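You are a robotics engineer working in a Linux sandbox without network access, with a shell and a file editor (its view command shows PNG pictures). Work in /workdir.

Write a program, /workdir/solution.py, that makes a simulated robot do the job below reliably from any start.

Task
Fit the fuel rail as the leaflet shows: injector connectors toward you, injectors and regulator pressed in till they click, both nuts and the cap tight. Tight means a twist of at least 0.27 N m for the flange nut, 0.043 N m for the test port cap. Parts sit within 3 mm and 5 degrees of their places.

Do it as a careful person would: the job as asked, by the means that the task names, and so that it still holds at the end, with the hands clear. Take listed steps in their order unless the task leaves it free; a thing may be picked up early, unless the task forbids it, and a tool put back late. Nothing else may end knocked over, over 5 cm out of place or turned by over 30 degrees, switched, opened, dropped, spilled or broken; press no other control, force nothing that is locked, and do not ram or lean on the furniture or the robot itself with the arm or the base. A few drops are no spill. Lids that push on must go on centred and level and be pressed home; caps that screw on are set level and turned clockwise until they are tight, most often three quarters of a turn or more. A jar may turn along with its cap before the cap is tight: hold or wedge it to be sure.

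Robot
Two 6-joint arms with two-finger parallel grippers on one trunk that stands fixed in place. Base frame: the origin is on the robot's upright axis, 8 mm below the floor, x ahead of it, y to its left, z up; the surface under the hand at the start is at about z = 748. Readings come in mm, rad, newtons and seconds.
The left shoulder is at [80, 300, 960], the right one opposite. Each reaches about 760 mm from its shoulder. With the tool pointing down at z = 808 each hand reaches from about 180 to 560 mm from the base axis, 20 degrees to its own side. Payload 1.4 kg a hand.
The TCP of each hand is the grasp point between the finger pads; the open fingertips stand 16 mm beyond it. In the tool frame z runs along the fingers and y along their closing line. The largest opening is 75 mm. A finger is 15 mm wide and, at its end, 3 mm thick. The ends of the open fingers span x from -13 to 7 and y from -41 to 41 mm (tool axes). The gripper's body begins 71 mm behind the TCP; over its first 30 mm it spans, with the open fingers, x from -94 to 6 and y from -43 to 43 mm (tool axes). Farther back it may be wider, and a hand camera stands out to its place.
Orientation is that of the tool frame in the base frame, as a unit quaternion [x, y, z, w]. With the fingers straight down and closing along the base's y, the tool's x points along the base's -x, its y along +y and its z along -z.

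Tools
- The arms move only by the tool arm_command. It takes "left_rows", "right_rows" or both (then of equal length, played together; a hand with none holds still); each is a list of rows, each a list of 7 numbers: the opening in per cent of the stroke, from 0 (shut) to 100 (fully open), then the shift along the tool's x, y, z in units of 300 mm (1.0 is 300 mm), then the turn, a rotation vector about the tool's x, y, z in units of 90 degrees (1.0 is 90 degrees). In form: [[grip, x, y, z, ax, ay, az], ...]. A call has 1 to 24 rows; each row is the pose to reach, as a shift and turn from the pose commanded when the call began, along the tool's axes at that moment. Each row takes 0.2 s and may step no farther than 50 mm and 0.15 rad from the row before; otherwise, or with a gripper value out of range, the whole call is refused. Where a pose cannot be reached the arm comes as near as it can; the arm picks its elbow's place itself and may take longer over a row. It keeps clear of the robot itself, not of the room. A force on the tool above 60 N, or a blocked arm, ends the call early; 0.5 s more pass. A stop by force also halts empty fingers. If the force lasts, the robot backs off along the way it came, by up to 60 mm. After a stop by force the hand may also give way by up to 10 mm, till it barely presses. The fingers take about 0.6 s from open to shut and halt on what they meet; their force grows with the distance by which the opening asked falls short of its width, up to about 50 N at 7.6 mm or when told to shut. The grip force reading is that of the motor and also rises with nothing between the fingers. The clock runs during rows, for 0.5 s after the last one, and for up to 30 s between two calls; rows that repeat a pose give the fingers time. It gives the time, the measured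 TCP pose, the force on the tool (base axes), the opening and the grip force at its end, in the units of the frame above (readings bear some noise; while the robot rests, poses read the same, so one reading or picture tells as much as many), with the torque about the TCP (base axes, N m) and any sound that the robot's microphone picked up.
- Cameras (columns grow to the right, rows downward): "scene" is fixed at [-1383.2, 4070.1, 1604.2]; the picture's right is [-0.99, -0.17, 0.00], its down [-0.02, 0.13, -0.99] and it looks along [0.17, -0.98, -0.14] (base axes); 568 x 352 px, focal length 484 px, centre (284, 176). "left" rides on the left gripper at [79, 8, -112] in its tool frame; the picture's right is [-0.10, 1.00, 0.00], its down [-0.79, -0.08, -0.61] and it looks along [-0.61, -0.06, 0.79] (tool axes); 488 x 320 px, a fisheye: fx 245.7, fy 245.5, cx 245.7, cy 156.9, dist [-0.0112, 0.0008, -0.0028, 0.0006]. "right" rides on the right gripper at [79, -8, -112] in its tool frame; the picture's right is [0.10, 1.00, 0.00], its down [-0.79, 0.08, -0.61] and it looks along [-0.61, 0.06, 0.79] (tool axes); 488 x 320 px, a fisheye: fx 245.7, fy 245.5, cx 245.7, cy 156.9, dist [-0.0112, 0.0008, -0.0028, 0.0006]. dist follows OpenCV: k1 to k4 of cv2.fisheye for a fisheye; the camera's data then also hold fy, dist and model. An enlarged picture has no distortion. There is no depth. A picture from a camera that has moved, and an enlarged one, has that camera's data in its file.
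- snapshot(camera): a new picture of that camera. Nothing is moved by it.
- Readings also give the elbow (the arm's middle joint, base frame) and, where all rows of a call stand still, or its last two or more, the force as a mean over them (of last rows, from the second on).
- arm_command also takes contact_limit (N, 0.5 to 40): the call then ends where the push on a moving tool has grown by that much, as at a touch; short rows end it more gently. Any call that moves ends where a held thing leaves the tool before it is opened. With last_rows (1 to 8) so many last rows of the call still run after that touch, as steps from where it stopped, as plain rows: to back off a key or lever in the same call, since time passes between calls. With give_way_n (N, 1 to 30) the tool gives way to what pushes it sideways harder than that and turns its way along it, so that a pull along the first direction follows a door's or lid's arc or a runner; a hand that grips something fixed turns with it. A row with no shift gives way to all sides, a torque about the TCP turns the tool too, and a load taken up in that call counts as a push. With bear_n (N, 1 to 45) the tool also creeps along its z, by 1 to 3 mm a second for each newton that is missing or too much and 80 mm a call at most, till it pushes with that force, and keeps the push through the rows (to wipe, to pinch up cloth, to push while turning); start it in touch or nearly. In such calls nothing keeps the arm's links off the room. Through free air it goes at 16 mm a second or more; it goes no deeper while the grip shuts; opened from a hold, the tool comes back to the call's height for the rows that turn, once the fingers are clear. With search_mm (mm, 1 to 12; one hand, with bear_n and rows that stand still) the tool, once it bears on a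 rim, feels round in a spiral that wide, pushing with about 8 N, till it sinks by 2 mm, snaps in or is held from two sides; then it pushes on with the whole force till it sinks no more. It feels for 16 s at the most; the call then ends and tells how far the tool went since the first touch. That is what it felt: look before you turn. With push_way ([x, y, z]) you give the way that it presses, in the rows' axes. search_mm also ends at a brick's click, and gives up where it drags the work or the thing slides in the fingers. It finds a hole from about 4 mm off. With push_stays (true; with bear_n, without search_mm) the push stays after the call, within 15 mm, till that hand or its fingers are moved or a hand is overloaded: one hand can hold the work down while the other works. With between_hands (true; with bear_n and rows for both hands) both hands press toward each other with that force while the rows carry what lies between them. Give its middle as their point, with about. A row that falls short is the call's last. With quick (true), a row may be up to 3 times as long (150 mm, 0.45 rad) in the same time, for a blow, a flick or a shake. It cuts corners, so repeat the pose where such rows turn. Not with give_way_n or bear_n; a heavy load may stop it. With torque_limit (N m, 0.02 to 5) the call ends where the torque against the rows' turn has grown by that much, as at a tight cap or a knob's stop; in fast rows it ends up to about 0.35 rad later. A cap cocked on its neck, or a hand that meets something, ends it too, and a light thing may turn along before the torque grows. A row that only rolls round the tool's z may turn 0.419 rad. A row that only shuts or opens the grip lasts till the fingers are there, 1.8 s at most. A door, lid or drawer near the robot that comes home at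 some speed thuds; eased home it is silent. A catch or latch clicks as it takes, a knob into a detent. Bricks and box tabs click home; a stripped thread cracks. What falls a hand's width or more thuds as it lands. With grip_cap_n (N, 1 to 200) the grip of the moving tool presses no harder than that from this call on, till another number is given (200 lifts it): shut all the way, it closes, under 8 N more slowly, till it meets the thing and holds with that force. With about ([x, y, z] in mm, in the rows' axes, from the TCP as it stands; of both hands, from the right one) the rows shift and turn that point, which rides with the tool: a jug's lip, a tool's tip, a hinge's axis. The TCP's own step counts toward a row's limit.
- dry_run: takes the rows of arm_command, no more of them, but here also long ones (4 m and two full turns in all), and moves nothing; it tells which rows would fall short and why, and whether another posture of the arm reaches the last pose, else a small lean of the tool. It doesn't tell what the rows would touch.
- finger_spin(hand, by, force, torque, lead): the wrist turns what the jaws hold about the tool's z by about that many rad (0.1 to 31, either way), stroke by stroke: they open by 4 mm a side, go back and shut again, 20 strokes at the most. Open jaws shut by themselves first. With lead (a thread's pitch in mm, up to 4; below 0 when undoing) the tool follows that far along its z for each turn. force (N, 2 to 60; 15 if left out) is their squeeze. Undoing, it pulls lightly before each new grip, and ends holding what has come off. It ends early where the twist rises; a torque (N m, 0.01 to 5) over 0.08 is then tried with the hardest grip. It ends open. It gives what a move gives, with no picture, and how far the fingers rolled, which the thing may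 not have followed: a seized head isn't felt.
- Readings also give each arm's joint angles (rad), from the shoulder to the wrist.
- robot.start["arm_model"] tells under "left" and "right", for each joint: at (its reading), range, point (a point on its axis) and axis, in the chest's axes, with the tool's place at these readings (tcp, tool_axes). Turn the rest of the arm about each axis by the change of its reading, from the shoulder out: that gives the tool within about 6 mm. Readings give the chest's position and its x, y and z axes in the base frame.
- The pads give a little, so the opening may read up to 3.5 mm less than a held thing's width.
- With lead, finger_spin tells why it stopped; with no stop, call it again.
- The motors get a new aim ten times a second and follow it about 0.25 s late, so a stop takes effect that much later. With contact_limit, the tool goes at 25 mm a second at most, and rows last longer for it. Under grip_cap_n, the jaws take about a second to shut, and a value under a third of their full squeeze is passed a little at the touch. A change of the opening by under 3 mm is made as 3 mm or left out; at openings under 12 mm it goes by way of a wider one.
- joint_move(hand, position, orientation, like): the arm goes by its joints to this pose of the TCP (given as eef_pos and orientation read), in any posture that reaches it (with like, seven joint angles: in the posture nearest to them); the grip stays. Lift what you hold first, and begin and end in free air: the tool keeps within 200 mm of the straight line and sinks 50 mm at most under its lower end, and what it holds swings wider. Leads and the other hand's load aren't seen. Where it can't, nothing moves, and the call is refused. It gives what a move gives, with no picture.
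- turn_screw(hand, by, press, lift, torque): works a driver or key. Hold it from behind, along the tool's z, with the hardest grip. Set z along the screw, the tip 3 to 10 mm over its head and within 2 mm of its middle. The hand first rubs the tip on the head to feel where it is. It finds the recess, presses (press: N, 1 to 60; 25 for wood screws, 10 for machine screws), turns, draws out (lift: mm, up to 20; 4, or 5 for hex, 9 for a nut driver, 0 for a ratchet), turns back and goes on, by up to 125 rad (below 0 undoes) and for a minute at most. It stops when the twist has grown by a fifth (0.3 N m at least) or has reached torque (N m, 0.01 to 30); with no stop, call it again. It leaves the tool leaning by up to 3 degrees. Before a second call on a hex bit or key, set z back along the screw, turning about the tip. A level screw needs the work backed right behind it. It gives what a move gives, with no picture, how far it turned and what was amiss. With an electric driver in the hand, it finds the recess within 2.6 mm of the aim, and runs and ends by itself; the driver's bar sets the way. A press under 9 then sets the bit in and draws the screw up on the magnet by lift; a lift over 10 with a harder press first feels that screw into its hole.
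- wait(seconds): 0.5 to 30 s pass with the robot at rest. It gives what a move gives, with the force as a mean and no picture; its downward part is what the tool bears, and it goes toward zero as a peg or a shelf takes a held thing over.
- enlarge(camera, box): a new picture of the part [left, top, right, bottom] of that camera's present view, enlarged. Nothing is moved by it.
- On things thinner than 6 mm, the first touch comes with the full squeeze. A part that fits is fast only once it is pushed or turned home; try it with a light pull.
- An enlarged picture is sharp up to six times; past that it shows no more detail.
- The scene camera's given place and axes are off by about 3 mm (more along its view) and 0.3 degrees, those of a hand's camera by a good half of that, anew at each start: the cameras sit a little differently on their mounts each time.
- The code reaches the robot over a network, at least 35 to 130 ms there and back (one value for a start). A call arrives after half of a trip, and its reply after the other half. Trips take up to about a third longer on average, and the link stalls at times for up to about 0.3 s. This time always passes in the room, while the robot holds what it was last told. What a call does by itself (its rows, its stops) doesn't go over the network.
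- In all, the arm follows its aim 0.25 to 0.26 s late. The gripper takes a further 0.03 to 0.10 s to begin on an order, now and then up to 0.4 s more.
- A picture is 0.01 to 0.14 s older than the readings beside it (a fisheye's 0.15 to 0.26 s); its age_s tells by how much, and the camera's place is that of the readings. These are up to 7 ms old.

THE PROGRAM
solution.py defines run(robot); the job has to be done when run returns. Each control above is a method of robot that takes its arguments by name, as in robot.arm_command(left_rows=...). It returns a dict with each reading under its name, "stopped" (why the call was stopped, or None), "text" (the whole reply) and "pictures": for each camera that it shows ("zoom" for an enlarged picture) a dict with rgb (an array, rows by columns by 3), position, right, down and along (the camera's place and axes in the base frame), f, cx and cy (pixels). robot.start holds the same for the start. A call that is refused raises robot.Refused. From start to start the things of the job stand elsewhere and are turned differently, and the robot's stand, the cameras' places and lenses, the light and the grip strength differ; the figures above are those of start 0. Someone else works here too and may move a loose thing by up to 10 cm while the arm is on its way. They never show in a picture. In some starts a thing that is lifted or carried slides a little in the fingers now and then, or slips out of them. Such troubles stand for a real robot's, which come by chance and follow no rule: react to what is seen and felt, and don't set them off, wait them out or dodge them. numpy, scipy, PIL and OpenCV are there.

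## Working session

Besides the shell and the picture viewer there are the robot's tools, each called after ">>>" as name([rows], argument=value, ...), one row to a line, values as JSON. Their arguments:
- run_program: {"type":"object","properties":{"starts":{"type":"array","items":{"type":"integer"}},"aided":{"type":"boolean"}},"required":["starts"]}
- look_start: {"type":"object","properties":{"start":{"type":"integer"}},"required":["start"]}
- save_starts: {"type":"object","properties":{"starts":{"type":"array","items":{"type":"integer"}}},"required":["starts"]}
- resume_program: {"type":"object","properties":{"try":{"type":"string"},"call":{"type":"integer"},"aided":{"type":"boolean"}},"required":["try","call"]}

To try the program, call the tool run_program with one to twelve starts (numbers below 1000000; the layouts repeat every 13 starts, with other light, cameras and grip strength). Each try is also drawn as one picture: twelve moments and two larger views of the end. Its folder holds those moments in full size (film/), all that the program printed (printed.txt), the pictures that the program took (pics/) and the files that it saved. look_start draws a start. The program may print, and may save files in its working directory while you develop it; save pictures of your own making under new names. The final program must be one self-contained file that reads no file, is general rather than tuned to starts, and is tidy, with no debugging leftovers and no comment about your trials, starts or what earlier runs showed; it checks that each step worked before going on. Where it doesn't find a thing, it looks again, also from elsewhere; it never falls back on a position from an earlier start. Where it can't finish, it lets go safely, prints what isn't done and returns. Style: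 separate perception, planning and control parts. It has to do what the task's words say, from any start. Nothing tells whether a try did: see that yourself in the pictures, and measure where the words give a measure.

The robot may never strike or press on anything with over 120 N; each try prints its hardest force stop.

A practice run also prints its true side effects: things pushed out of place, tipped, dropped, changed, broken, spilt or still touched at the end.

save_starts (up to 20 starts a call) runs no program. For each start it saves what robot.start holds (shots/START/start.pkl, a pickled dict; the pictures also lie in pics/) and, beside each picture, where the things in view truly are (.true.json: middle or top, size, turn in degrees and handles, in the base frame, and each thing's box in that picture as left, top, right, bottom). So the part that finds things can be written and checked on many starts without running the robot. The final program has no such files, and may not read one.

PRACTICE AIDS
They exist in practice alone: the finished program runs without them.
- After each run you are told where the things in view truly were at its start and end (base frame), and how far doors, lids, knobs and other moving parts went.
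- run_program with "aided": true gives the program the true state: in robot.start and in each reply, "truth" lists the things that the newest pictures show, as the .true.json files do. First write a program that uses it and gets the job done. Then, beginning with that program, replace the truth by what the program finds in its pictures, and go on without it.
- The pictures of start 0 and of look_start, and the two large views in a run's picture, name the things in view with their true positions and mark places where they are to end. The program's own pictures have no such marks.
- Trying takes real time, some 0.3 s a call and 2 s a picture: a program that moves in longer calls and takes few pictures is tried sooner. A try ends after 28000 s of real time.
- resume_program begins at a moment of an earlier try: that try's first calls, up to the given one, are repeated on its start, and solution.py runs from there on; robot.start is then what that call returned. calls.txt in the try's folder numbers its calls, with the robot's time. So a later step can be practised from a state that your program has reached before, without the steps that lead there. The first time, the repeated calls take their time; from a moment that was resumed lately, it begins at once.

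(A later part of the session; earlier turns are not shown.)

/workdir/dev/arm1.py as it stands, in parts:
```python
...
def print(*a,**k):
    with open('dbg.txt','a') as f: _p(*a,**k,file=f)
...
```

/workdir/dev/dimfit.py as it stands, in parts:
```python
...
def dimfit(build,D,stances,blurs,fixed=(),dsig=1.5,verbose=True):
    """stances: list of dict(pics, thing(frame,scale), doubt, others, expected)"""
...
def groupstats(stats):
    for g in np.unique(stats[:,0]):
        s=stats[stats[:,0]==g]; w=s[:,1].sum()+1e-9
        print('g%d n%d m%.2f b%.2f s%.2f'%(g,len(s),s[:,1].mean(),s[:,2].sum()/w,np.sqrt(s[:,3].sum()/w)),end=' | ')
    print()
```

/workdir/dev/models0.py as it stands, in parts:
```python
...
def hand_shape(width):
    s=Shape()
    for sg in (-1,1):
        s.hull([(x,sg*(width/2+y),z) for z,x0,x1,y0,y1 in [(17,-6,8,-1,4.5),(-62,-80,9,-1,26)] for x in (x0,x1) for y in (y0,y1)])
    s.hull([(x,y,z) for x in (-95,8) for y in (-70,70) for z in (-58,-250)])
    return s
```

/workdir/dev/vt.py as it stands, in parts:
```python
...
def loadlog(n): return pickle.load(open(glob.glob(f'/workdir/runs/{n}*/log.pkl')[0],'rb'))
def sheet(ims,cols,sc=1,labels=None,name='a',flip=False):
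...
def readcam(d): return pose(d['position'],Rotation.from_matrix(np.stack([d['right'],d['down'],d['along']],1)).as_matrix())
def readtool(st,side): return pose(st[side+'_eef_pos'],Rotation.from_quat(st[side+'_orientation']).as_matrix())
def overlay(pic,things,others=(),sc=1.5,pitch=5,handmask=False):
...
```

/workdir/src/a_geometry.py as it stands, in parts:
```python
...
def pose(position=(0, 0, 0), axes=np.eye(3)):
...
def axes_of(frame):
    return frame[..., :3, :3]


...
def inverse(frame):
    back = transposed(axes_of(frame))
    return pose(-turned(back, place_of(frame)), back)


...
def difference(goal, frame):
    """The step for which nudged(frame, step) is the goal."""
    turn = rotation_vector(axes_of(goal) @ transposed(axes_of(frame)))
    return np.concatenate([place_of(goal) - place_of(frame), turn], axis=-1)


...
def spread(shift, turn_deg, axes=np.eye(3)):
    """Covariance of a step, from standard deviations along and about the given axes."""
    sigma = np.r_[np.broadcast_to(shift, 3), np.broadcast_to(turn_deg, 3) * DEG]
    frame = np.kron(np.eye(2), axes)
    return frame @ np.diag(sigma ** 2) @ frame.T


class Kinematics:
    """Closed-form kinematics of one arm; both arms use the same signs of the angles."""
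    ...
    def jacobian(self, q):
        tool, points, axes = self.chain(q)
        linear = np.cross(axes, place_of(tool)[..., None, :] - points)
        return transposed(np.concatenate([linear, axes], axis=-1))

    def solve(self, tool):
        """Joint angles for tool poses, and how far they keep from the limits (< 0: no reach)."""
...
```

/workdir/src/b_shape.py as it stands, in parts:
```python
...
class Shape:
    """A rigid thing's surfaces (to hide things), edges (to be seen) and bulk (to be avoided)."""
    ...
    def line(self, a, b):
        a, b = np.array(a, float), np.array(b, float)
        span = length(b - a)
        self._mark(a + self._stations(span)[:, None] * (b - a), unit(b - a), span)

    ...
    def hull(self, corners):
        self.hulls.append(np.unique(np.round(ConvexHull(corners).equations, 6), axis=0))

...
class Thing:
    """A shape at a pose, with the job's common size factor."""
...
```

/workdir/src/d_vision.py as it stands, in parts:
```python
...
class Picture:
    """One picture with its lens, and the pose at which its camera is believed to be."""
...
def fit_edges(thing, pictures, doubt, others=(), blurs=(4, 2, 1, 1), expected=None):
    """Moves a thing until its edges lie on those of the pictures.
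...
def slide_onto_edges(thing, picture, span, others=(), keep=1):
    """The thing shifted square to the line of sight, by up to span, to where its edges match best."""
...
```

View /workdir/pics/a.png

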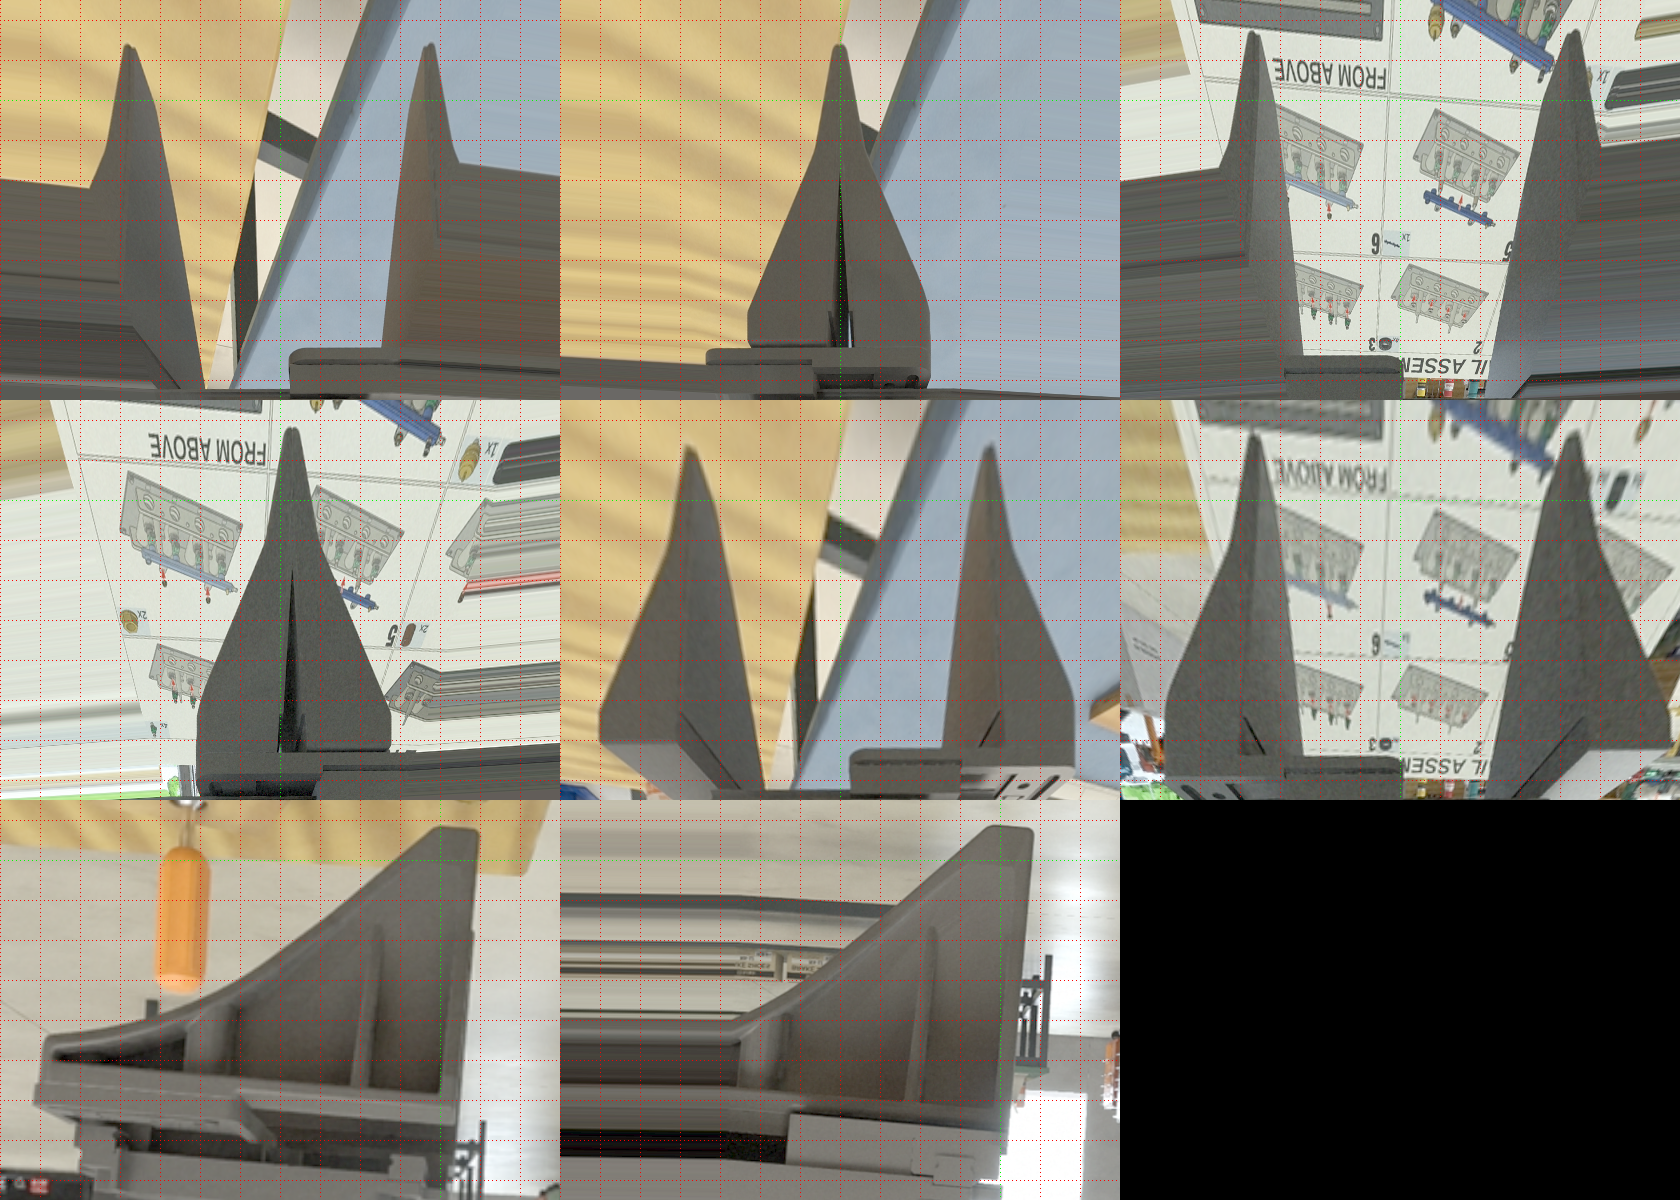

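```bash
cd /workdir && cat > dev/fitf.py <<'E'
exec(open('/workdir/dev/vt.py').read()); exec(open('/workdir/dev/models0.py').read()); exec(open('/workdir/dev/dimfit.py').read())
FD=dict(fx=6.,tz=16.,t0=1.6,y1=6.3,z1=-12.,y2=22.5,z2=-50.,fx2=6.,bx0=-3.5,bx1=-35.,by=0.,by1=0.,gap=0.)
def fingers(width,fx,tz,t0,y1,z1,y2,z2,fx2,bx0,bx1,by,by1,gap):
    s=Shape()
    for sg in(-1,1):
        P=lambda x,y,z:np.array([x,sg*(width/2+gap+y),z])
        f1=fx+(fx2-fx)*(tz-z1)/(tz-z2)
        a,b,c,d=P(fx,t0,tz),P(f1,y1,z1),P(fx2,y2,z2),P(fx2,y2,-60)
        e,f=P(bx0,by,tz),P(bx1,by1,-14)
        s.hull([a,b,e,f,P(fx,0,tz),P(f1,0,z1),P(bx0,t0,tz),P(bx1,y1,-14)])
        s.hull([b,c,d,f,P(f1,0,z1),P(bx1,y1,-14),P(fx2,3,-60),P(-55,3,-60),P(-55,y2,-60)])
        s.line(a+.08*(b-a),b+.1*(a-b)); s.line(b+.1*(c-b),c+.1*(b-c)); s.line(c+.35*(d-c),d)
        s.line(e+.1*(f-e),f); s.line(P(fx-1,t0/2,tz),P(bx0+1,t0/2,tz)); s.line(P(fx,0,tz-2),P(f1,0,z1))
        s.line(P(fx-.3,0.4,tz-.3),P(fx-.3,t0-.4,tz-.3))
    s.hull([(x,y,z) for x in (-95,6) for y in (-43,43) for z in (-62,-80)])
    return s
L=loadlog('010'); P=[e for e in L if e['kind']=='pic']
empty=Thing('none',Shape(),pose()); hs=hand_shape(75)
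ST=[]
mount={'left':[2.8,-.2,-7.3],'right':[-1,-2.2,0.5]}
for side in('left','right'):
    pics=[]
    for e in P:
        if e['tag']=='own' and e['side']==side and 'dist' not in e['pic']:
            p=Picture(e['pic'],inverse(readtool(e['state'],side))@readcam(e['pic']),empty); p.extra=(e['state'][side+'_width'],); pics.append(p)
    c=pose(np.mean([p.eye for p in pics],0),Rotation.from_matrix([axes_of(p.camera) for p in pics]).mean().as_matrix())
    for p in pics:p.camera=c
    ST.append(dict(pics=pics,thing=Thing('h',None,pose(-np.array(mount[side]))),doubt=spread(1,.2)))
o=[e for e in P if e['tag']=='other']
for k,e in enumerate(o):
    if k%2==0: continue
    p=Picture(e['pic'],readcam(e['pic']),Thing('hand',hs,readtool(e['state'],'left'))); p.extra=(e['other']['right_width'],)
    t=Thing('h',fingers(*p.extra,**FD),readtool(e['other'],'right'))
    c=[fit_edges(u,[p],spread(10,3),blurs=(8,5,3,2)) for u in slide_onto_edges(t,p,35,keep=5)]
    b=max(c,key=lambda f:f.match); print(k,round(b.match,2),difference(b.thing.frame,t.frame)*[1,1,1,57,57,57])
    ST.append(dict(pics=[p],thing=b.thing,doubt=spread(5,2)))
D,stats=dimfit(fingers,FD,ST,(4,3,2,1.5,1,1),fixed=('tz','fx'),dsig=2)
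groupstats(stats); print([round(s['match'],2) for s in ST])
for s in ST[:2]: print(difference(s['thing'].frame,pose())*[1,1,1,57,57,57])
ims=[]
for k,j in ((0,1),(0,5),(1,0),(1,7),(2,0),(4,0),(10,0),(13,0)):
    p=ST[k]['pics'][j]; t=ST[k]['thing']; t.shape=fingers(*p.extra,**D); ims.append(overlay(p,[t],sc=1,pitch=7))
sheet(ims,4,1)
E
python3 dev/fitf.py
```

```text
1 0.91 [-3.3  -0.64  2.19 -0.04  3.91 -0.29]
3 0.81 [-1.12 -5.88 12.09  6.15  4.45  1.22]
5 0.86 [-0.92 -2.55  4.64 -3.34  5.85 -1.74]
7 0.9 [-1.86 -3.52  2.09 -4.11  4.39  0.44]
9 0.9 [-1.61 -4.35  6.62  0.92  3.84 -0.8 ]
11 0.75 [  3.99  19.98 -26.11   0.16   2.29  -0.41]
13 0.87 [-1.16 -7.52  5.15  0.58  1.7  -0.95]
15 0.0 [0. 0. 0. 0. 0. 0.]
17 0.53 [ -0.02   4.48 -25.52   0.04  -1.43  -0.47]
19 0.74 [ 1.44 -8.63 16.39  0.49  2.85  6.62]
21 0.6 [  1.71 -11.51  40.06   0.9   -2.99  -0.85]
23 0.88 [-2.59  4.61  6.25 -4.11  4.85 -1.14]
25 0.9 [ 0.08  8.13  7.91 -3.54  4.2  -3.27]
27 0.82 [ 0.24 -7.89  7.86  1.9   3.76 -1.61]
29 0.91 [-1.35  3.35  6.46 -4.05  4.79  3.75]
31 0.75 [-1.47 -0.73  0.3  -0.59  0.8  -0.95]
blur 4 match 0.847 max dd 2.89 | blur 3 match 0.840 max dd 1.19 | blur 2 match 0.806 max dd 0.87 | blur 1.5 match 0.771 max dd 0.39 | blur 1 match 0.698 max dd 0.68 | blur 1 match 0.701 max dd 0.28 | 
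dict(fx=6.00,tz=16.00,t0=2.46,y1=6.40,z1=-12.66,y2=22.37,z2=-54.40,fx2=9.05,bx0=-4.41,bx1=-34.49,by=-0.26,by1=1.35,gap=-0.29)
weak: [('z1', 0.32), ('z2', 0.31), ('fx2', 0.26), ('bx0', 0.44), ('bx1', 0.45)]
g0 n311 m0.69 b0.01 s0.25 | g1 n588 m0.71 b0.06 s0.24 | g2 n46 m0.51 b-0.00 s0.29 | g3 n552 m0.82 b-0.01 s0.19 | g5 n317 m0.62 b0.00 s0.30 | g6 n28 m0.77 b0.13 s0.32 | g7 n387 m0.71 b0.01 s0.24 | g8 n658 m0.70 b-0.06 s0.23 | g9 n53 m0.61 b0.05 s0.29 | g10 n503 m0.83 b0.05 s0.21 | g12 n325 m0.64 b-0.00 s0.24 | g13 n24 m0.72 b-0.06 s0.20 | 
[np.float64(0.72), np.float64(0.73), np.float64(0.89), np.float64(0.65), np.float64(0.8), np.float64(0.88), np.float64(0.89), np.float64(0.48), np.float64(0.81), np.float64(0.6), np.float64(0.38), np.float64(0.74), np.float64(0.47), np.float64(0.8), np.float64(0.79), np.float64(0.69), np.float64(0.78), np.float64(0.51)]
[-1.94 -0.31  2.05  0.31 -0.04  0.05]
[ 2.93  2.78 -2.71 -0.23  0.   -0.33]
```

View /workdir/pics/a.png

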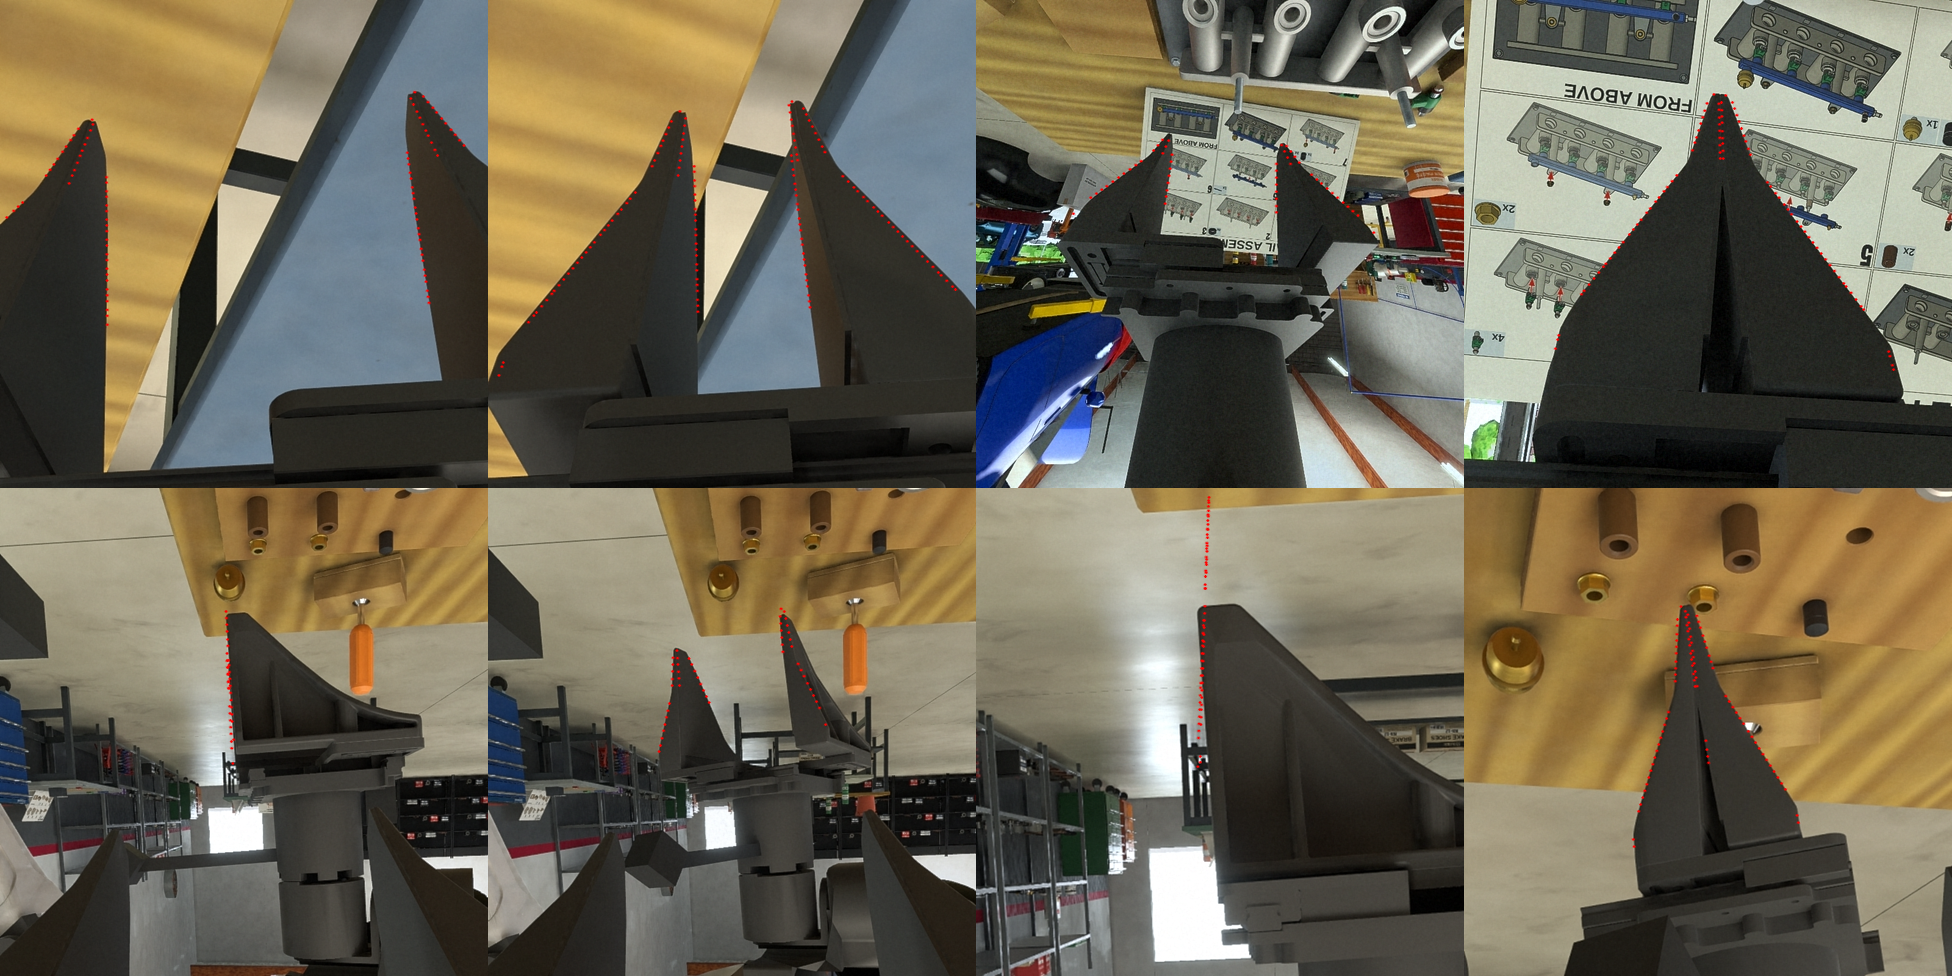

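```bash
cd /workdir && cat > dev/fitf.py <<'E'
exec(open('/workdir/dev/vt.py').read()); exec(open('/workdir/dev/models0.py').read()); exec(open('/workdir/dev/dimfit.py').read())
FD=dict(fx=6.,tz=16.,t0=1.6,y1=6.3,z1=-12.,y2=22.5,z2=-52.,fx2=6.,bx0=-3.5,bx1=-35.,by=0.,by1=0.,gap=0.,dx=0.,dz=0.,dy1=0.,dy2=0.,db=0.,db1=0.,gain=0.)
def fingers(width,fx,tz,t0,y1,z1,y2,z2,fx2,bx0,bx1,by,by1,gap,dx,dz,dy1,dy2,db,db1,gain):
    s=Shape()
    for sg in(-1,1):
        P=lambda x,y,z:np.array([x+sg*dx,sg*(width/2*(1+gain/37.5)+gap+y),z+sg*dz])
        f1=fx+(fx2-fx)*(tz-z1)/(tz-z2)
        a,b,c,d=P(fx,t0,tz),P(f1,y1+sg*dy1,z1),P(fx2,y2+sg*dy2,z2),P(fx2,y2+sg*dy2,-60)
        e,f=P(bx0,by+sg*db,tz),P(bx1,by1+sg*db1,-14)
        s.hull([P(fx-1,.8,tz-2),P(f1-1,.8,z1),P(f1-1,y1-1,z1),P(bx1+2,2,-14),P(bx0+1,1,tz-2)])
        s.line(a+.08*(b-a),b+.1*(a-b)); s.line(b+.1*(c-b),c+.1*(b-c))
        s.line(e+.1*(f-e),f); s.line(P(fx-1,0,tz),P(bx0+1,0,tz))
        s.line(P(fx,0.2,tz),P(fx,t0-.4,tz))
    s.hull([(x,y,z) for x in (-95,6) for y in (-43,43) for z in (-62,-80)])
    if width<10: s.hull([(x,y,z) for x in (-40,3) for y in (-1.2,1.2) for z in (15.5,-60)])
    return s
L=loadlog('010'); P=[e for e in L if e['kind']=='pic']
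empty=Thing('none',Shape(),pose()); hs=hand_shape(75)
ST=[]
mount={'left':[2.8,-.2,-5.3],'right':[-1,-2.2,1.5]}
for side in('left','right'):
    pics=[]
    for e in P:
        if e['tag']=='own' and e['side']==side and 'dist' not in e['pic'] and e['pic']['f']>400:
            p=Picture(e['pic'],inverse(readtool(e['state'],side))@readcam(e['pic']),empty); p.extra=(e['state'][side+'_width'],); pics.append(p)
    c=pose(np.mean([p.eye for p in pics],0),Rotation.from_matrix([axes_of(p.camera) for p in pics]).mean().as_matrix())
    print(side,difference(c,pose())[:3],axes_of(c).round(4).tolist())
    for p in pics:p.camera=c
    ST.append(dict(pics=pics,thing=Thing('h',None,pose(-np.array(mount[side]))),doubt=spread(3,.2)))
D,stats=dimfit(fingers,FD,ST,(8,6,4,3,2,1.5,1,1),fixed=('tz','fx','gain','bx1','bx0'),dsig=1)
groupstats(stats); print([round(s['match'],2) for s in ST])
for s in ST[:2]: print(difference(s['thing'].frame,pose())*[1,1,1,57,57,57])
ims=[]
for k,j in ((0,0),(0,1),(0,2),(1,0),(1,2),(1,3)):
    p=ST[k]['pics'][j]; t=ST[k]['thing']; t.shape=fingers(*p.extra,**D); p.rgb=np.clip(255*(p.rgb/255.)**.55,0,255).astype(np.uint8); ims.append(overlay(p,[t],sc=1.3,pitch=7)[60:450])
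sheet(ims,3,1)
E
python3 dev/fitf.py
```

```text
left [  79.71    6.22 -112.62] [[-0.0964, -0.7876, -0.6086], [0.9953, -0.0759, -0.0594], [0.0006, -0.6115, 0.7912]]
right [  79.28   -6.31 -113.61] [[0.0981, -0.7868, -0.6094], [0.9952, 0.0781, 0.0594], [0.0008, -0.6123, 0.7907]]
blur 8 match 0.911 max dd 0.71 | blur 6 match 0.914 max dd 0.56 | blur 4 match 0.904 max dd 0.76 | blur 3 match 0.902 max dd 0.81 | blur 2 match 0.883 max dd 1.02 | blur 1.5 match 0.848 max dd 0.62 | blur 1 match 0.754 max dd 0.76 | blur 1 match 0.750 max dd 0.20 | 
dict(fx=6.00,tz=16.00,t0=2.80,y1=6.17,z1=-14.33,y2=20.45,z2=-52.42,fx2=10.84,bx0=-3.50,bx1=-35.00,by=-0.61,by1=1.24,gap=0.02,dx=-0.06,dz=0.04,dy1=-0.01,dy2=-0.10,db=-0.00,db1=0.01,gain=0.00)
weak: [('z1', 0.32), ('y2', 0.39), ('z2', 0.94), ('fx2', 0.25), ('dx', 0.11), ('dz', 0.16), ('dy2', 0.16)]
g0 n139 m0.64 b-0.01 s0.15 | g1 n234 m0.65 b0.02 s0.14 | g2 n284 m0.85 b0.00 s0.14 | g3 n54 m0.84 b0.01 s0.12 | g4 n21 m0.84 b-0.00 s0.14 | g5 n145 m0.65 b-0.01 s0.14 | g6 n210 m0.66 b-0.02 s0.14 | g7 n284 m0.86 b-0.00 s0.13 | g8 n53 m0.85 b0.01 s0.10 | g9 n21 m0.83 b-0.01 s0.15 | 
[np.float64(0.75), np.float64(0.75)]
[-2.62 -0.27  2.34  0.47 -0.32  0.17]
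[ 2.31  2.76 -2.39 -0.29 -0.11 -0.49]
```

View /workdir/pics/a.png

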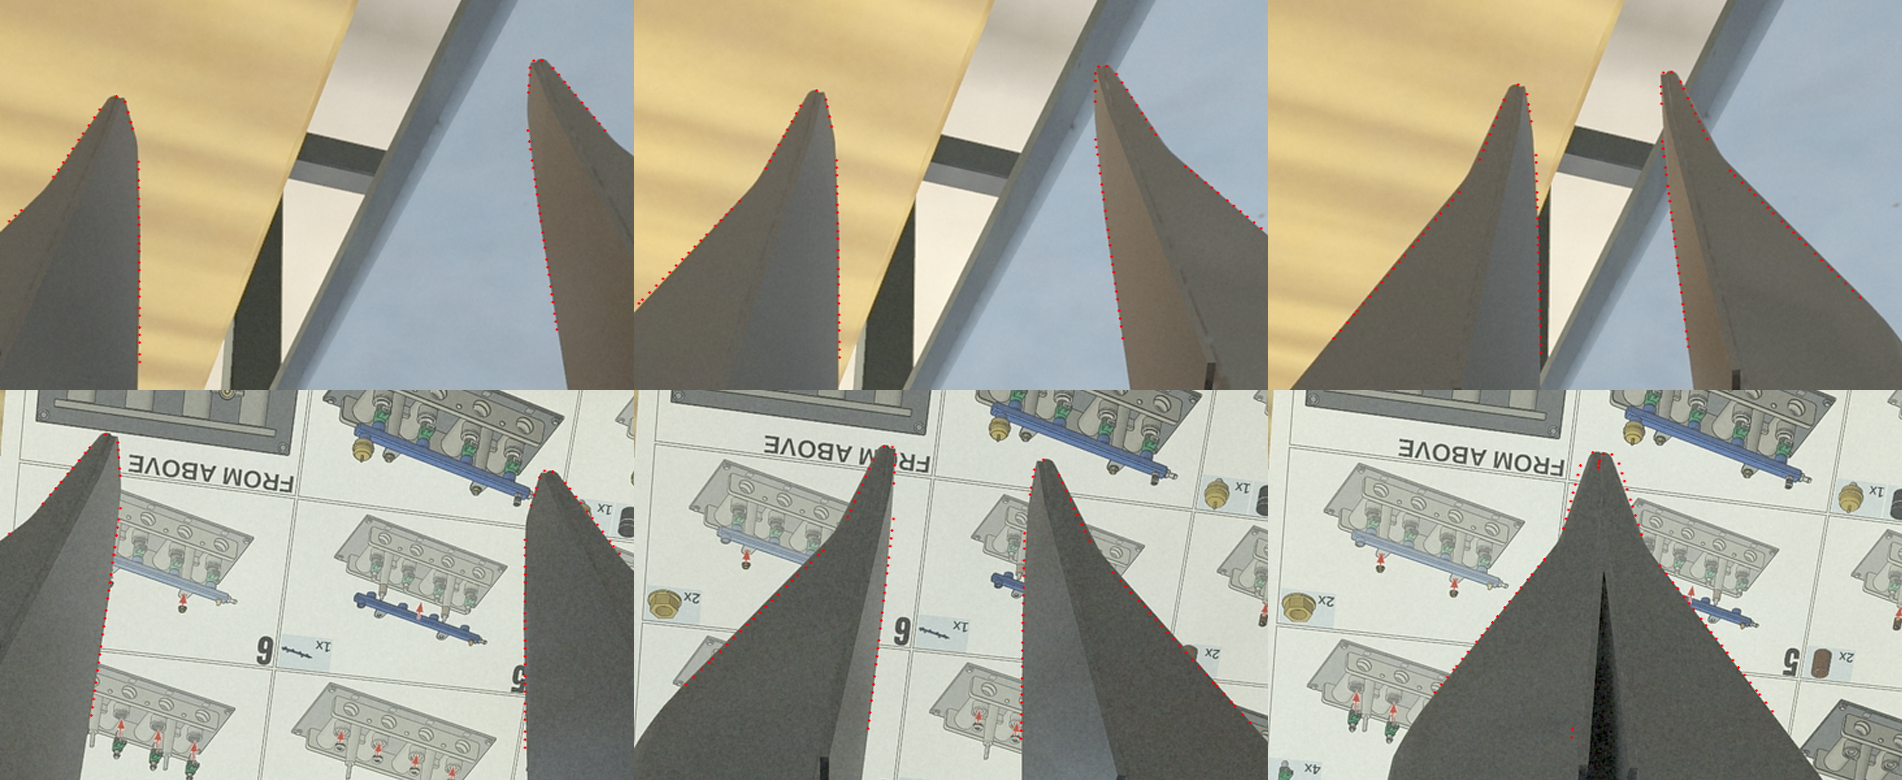

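```bash
cd /workdir && sed -i "s/and e\['pic'\]\['f'\]>400:/and e['pic']['f']>400 and e['state'][side+'_width']>5:/; s/((0,0),(0,1),(0,2),(1,0),(1,2),(1,3))/((0,0),(0,1),(0,2),(1,0),(1,1),(1,2))/" dev/fitf.py && python3 dev/fitf.py
```

```text
left [  79.68    6.18 -112.69] [[-0.0962, -0.7878, -0.6083], [0.9954, -0.0759, -0.0591], [0.0004, -0.6112, 0.7915]]
right [  79.32   -6.27 -113.74] [[0.0982, -0.7868, -0.6094], [0.9952, 0.0779, 0.0597], [0.0005, -0.6123, 0.7906]]
blur 8 match 0.911 max dd 0.66 | blur 6 match 0.918 max dd 0.29 | blur 4 match 0.914 max dd 0.39 | blur 3 match 0.915 max dd 0.24 | blur 2 match 0.909 max dd 0.35 | blur 1.5 match 0.905 max dd 0.30 | blur 1 match 0.886 max dd 0.40 | blur 1 match 0.886 max dd 0.08 | 
dict(fx=6.00,tz=16.00,t0=2.67,y1=7.61,z1=-11.05,y2=24.58,z2=-51.11,fx2=5.51,bx0=-3.50,bx1=-35.00,by=-0.59,by1=1.22,gap=0.10,dx=0.01,dz=-0.01,dy1=0.01,dy2=0.05,db=-0.00,db1=0.07,gain=0.00)
weak: [('y1', 0.13), ('z1', 0.38), ('y2', 0.48), ('z2', 0.93), ('fx2', 0.38), ('dx', 0.12), ('dz', 0.18), ('dy2', 0.17)]
g0 n109 m0.91 b-0.00 s0.05 | g1 n161 m0.92 b0.00 s0.03 | g2 n283 m0.86 b0.00 s0.14 | g3 n47 m0.88 b0.01 s0.10 | g4 n16 m0.85 b0.00 s0.15 | g5 n114 m0.90 b-0.00 s0.07 | g6 n134 m0.91 b0.00 s0.03 | g7 n282 m0.87 b-0.00 s0.13 | g8 n46 m0.90 b-0.00 s0.08 | g9 n16 m0.78 b-0.02 s0.18 | 
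[np.float64(0.89), np.float64(0.88)]
[-2.83 -0.43  2.62  0.06 -0.17  0.  ]
[ 2.17  3.   -2.2   0.03 -0.06 -0.15]
```

View /workdir/pics/a.png

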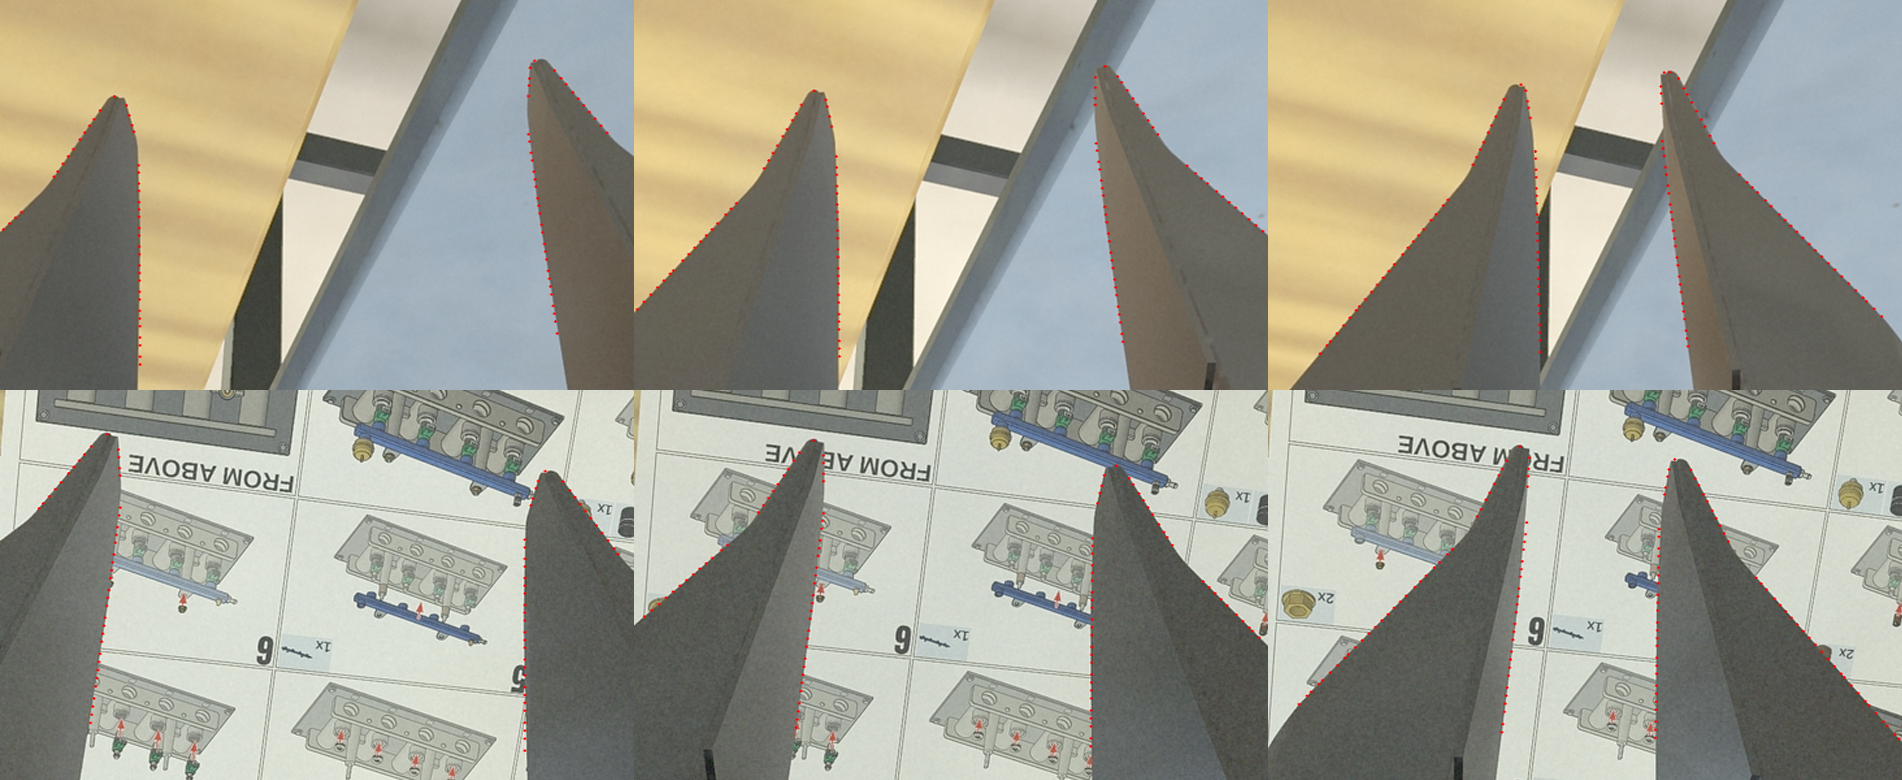

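```bash
cd /workdir
cat > /tmp/v.py <<'E'
exec(open('/workdir/dev/vt.py').read())
L=loadlog('010')
k=[i for i,e in enumerate(L) if e['kind']=='mark']
import matplotlib; matplotlib.use('Agg'); import matplotlib.pyplot as plt
E
python3 /tmp/v.py; cat > /tmp/v.py <<'E'
exec(open('/workdir/dev/vt.py').read())
for run in ('010','009'):
  L=loadlog(run)
  for side in('left','right'):
    kin=Kinematics(side); sg=kin.sign; R=[]
    for e in L:
        if e['kind']!='move' or e['side']!=side: continue
        qj=np.array(e[side+'_joint angles']); q=np.array([-sg*qj[0],qj[1],qj[3]-np.pi/2,qj[4],sg*(qj[5]-np.pi/2),-sg*qj[6]])
        qc=kin.solve(pose(*e['cmd']))[0]; J=kin.jacobian(q); J[:3]/=1000
        tau=J.T@np.r_[e.get(side+'_mean force',e[side+'_force']),e[side+'_wrist_torque']]
        R.append(np.r_[qc,q,tau,side+'_mean force' in e])
    R=np.array(R); lag=R[:,:6]-R[:,6:12]; tau=R[:,12:18]; m=R[:,18]>0
    print(run,side,len(R),m.sum())
    for j in range(6):
        A=np.c_[lag[m,j],np.ones(m.sum())]; c=np.linalg.lstsq(A,tau[m,j],rcond=None)[0]
        print('  j',j,'kp %.1f off %.2f res %.3f'%(-c[0],c[1],np.std(A@c-tau[m,j])),'tau sd %.2f'%tau[m,j].std(),'lag pct',np.percentile(lag[:,j]*57.3,[2,10,50,90,98]))
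    if run=='010' and side=='left':
        for r in range(len(R)-50,len(R)-25): print((R[r,:6]-R[r-1,:6])*57.3,(R[r,6:12]-R[r-1,6:12])*57.3,lag[r]*57.3)
E
python3 /tmp/v.py
```

```text
010 left 86 46
  j 0 kp 39.2 off 0.17 res 0.400 tau sd 0.41 lag pct [-0.14 -0.06  0.1   0.23  0.29]
  j 1 kp -8.4 off 0.26 res 0.562 tau sd 0.56 lag pct [-0.39 -0.22  0.14  0.46  0.59]
  j 2 kp 6.0 off 0.29 res 1.175 tau sd 1.18 lag pct [-1.2  -0.67 -0.15  0.23  0.52]
  j 3 kp -6.6 off 0.22 res 0.960 tau sd 0.96 lag pct [-1.02 -0.79 -0.02  0.95  1.39]
  j 4 kp 11.3 off 0.01 res 0.088 tau sd 0.13 lag pct [-0.91 -0.77 -0.23  0.51  0.64]
  j 5 kp -0.2 off 0.02 res 0.056 tau sd 0.06 lag pct [-0.72 -0.48 -0.04  0.72  0.99]
[ 0.06  0.17 -0.23  1.17  0.88  0.15] [ 0.    0.52 -1.09  0.69  1.03  0.  ] [ 0.07 -0.2   0.69  0.15  0.34 -0.09]
[-0.36 -0.    0.65  0.55 -1.35 -1.02] [-0.23 -0.11  1.78  0.11 -0.52 -0.52] [-0.06 -0.09 -0.44  0.59 -0.5  -0.6 ]
[ 0.24 -0.41  0.18 -0.6  -1.11  0.25] [ 0.11 -0.17 -0.06  0.   -1.03 -0.17] [ 0.07 -0.33 -0.2  -0.02 -0.57 -0.18]
[ 0.34  0.39 -0.49 -0.17  1.78  1.43] [ 0.17  0.   -0.23  0.    0.8   0.74] [ 0.24  0.06 -0.46 -0.18  0.41  0.51]
[ 0.6   0.03  0.12 -0.67  2.34 -6.21] [ 0.74  0.06 -0.29 -0.29  2.12 -4.58] [ 0.09  0.03 -0.05 -0.56  0.63 -1.11]
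[-1.05 -0.23 -1.37  1.53 -4.4   8.03] [-1.03  0.   -1.6   0.52 -3.09  6.42] [ 0.08 -0.2   0.18  0.45 -0.68  0.5 ]
[ 0.01  0.66  2.73  0.13 -0.58 -6.13] [ 0.    0.11  2.81  0.34 -0.69 -5.1 ] [ 0.09  0.34  0.1   0.23 -0.57 -0.53]
[ 1.94 -0.8  -1.97 -0.62  1.76  6.1 ] [ 1.89 -0.29 -1.49  0.    0.86  4.58] [ 0.14 -0.17 -0.37 -0.38  0.34  0.98]
[-1.77  0.13 -0.03  0.84 -2.17 -0.48] [-1.66 -0.11  0.    0.11 -1.2   0.29] [ 0.03  0.07 -0.4   0.34 -0.63  0.22]
[ 0.49 -0.54 -0.11 -0.68  4.86 -2.58] [ 0.4  -0.4  -0.34 -0.11  3.9  -1.89] [ 0.11 -0.07 -0.17 -0.23  0.33 -0.47]
[-0.95  0.73  0.56 -0.97 -2.49  1.32] [-1.03  0.29  0.34 -0.17 -1.38  0.23] [ 0.19  0.37  0.05 -1.02 -0.79  0.62]
[ 0.29 -0.11  0.23 -0.29  0.02 -1.27] [ 0.29  0.    0.57 -0.69 -0.52 -0.23] [ 0.2   0.26 -0.3  -0.62 -0.25 -0.43]
[ 0.14 -0.48 -0.32  1.98  0.23  0.77] [ 0.11  0.   -0.92  1.26  0.11  0.11] [ 0.22 -0.22  0.3   0.09 -0.13  0.23]
[ 0.17  0.24  0.3  -0.89  0.29 -0.95] [ 0.23  0.    0.52 -0.06  0.11 -0.29] [ 0.17  0.02  0.08 -0.73  0.04 -0.43]
[ 0.11 -0.06 -0.28 -1.14 -0.58  2.4 ] [ 0.17  0.   -0.17 -0.92 -0.11  1.2 ] [ 0.11 -0.03 -0.03 -0.96 -0.42  0.76]
[-0.69  0.26 -0.37  0.77  1.11 -1.6 ] [-0.69  0.   -0.11  0.    0.52 -0.52] [ 0.1   0.22 -0.28 -0.18  0.17 -0.33]
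[0.19 0.02 0.98 0.57 0.92 0.38] [0.17 0.   0.69 0.   0.69 0.  ] [0.12 0.25 0.   0.39 0.41 0.06]
[ 0.01 -0.12 -0.27 -0.48 -1.72 -0.03] [-0.06  0.    0.    0.   -0.8   0.  ] [ 0.19  0.13 -0.26 -0.09 -0.51  0.03]
[-0.37  0.33 -0.17 -1.1   0.57  0.98] [-0.34  0.34 -0.52 -0.29  0.11  0.52] [ 0.16  0.11  0.08 -0.91 -0.05  0.49]
[ 0.74 -0.23 -0.12  3.48  0.21 -2.11] [ 0.8  -0.11  0.23  1.49  0.   -1.03] [ 0.1  -0.   -0.27  1.08  0.15 -0.59]
[-0.44 -0.03 -0.21 -2.32 -1.15  2.03] [-0.46  0.   -0.11 -0.63 -0.23  0.8 ] [ 0.12 -0.03 -0.37 -0.61 -0.77  0.64]
[ 0.6  -0.96  0.55 -1.54  1.35 -0.91] [ 0.46 -0.92  0.63 -1.78  0.4  -0.11] [ 0.27 -0.08 -0.45 -0.37  0.18 -0.15]
[-0.14  0.57  0.61  3.13 -1.87  0.18] [ 0.    0.23  0.29  1.78 -0.97  0.  ] [ 0.12  0.26 -0.12  0.98 -0.72  0.02]
[-0.42  0.36 -1.06 -0.13  0.08 -0.57] [-0.29  0.46 -1.2   0.74 -0.29 -0.17] [-0.01  0.16  0.01  0.1  -0.35 -0.38]
[ 0.75 -0.66  0.19 -3.06  0.49 -2.76] [ 0.69 -0.17  0.11 -2.12  0.06 -2.69] [ 0.05 -0.33  0.09 -0.83  0.08 -0.45]
010 right 78 38
  j 0 kp 27.4 off -0.03 res 0.212 tau sd 0.22 lag pct [-0.13 -0.09  0.01  0.15  0.22]
  j 1 kp -1.3 off 0.36 res 0.536 tau sd 0.54 lag pct [-0.69 -0.49 -0.12  0.23  0.46]
  j 2 kp 6.1 off 0.37 res 1.254 tau sd 1.25 lag pct [-0.6  -0.48  0.12  0.49  0.7 ]
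  j 3 kp 5.0 off 0.17 res 1.062 tau sd 1.06 lag pct [-1.17 -0.88 -0.13  0.61  0.98]
  j 4 kp 5.0 off -0.01 res 0.067 tau sd 0.08 lag pct [-0.8  -0.61 -0.1   0.7   0.79]
  j 5 kp 3.4 off 0.00 res 0.076 tau sd 0.08 lag pct [-0.93 -0.66  0.3   0.76  0.89]
009 left 36 36
  j 0 kp 9.8 off -0.04 res 0.238 tau sd 0.24 lag pct [-0.19 -0.1   0.02  0.23  0.27]
  j 1 kp -29.6 off 0.10 res 0.581 tau sd 0.61 lag pct [-0.45 -0.32  0.04  0.47  0.88]
  j 2 kp 14.3 off 0.03 res 1.377 tau sd 1.38 lag pct [-1.31 -0.92 -0.11  0.39  0.73]
  j 3 kp -2.0 off 0.04 res 1.191 tau sd 1.19 lag pct [-0.79 -0.62  0.22  0.88  1.13]
  j 4 kp 3.0 off -0.01 res 0.078 tau sd 0.08 lag pct [-0.72 -0.61  0.24  0.63  0.66]
  j 5 kp 6.8 off -0.01 res 0.144 tau sd 0.16 lag pct [-0.78 -0.51 -0.08  0.67  0.75]
009 right 37 36
  j 0 kp 15.4 off 0.04 res 0.232 tau sd 0.24 lag pct [-0.29 -0.17  0.02  0.19  0.24]
  j 1 kp -61.4 off 0.19 res 0.474 tau sd 0.59 lag pct [-0.83 -0.5  -0.12  0.3   0.45]
  j 2 kp 49.3 off -0.06 res 1.371 tau sd 1.43 lag pct [-0.7  -0.55 -0.    0.66  0.97]
  j 3 kp -30.9 off -0.05 res 1.145 tau sd 1.19 lag pct [-1.07 -0.94 -0.12  0.63  0.77]
  j 4 kp 5.4 off 0.01 res 0.066 tau sd 0.08 lag pct [-0.82 -0.64 -0.29  0.73  0.95]
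  j 5 kp 2.3 off 0.01 res 0.133 tau sd 0.14 lag pct [-0.83 -0.76 -0.41  0.82  1.45]Traceback (most recent call last):
  File "/tmp/v.py", line 4, in <module>
    import matplotlib; matplotlib.use('Agg'); import matplotlib.pyplot as plt
    ^^^^^^^^^^^^^^^^^
ModuleNotFoundError: No module named 'matplotlib'
```

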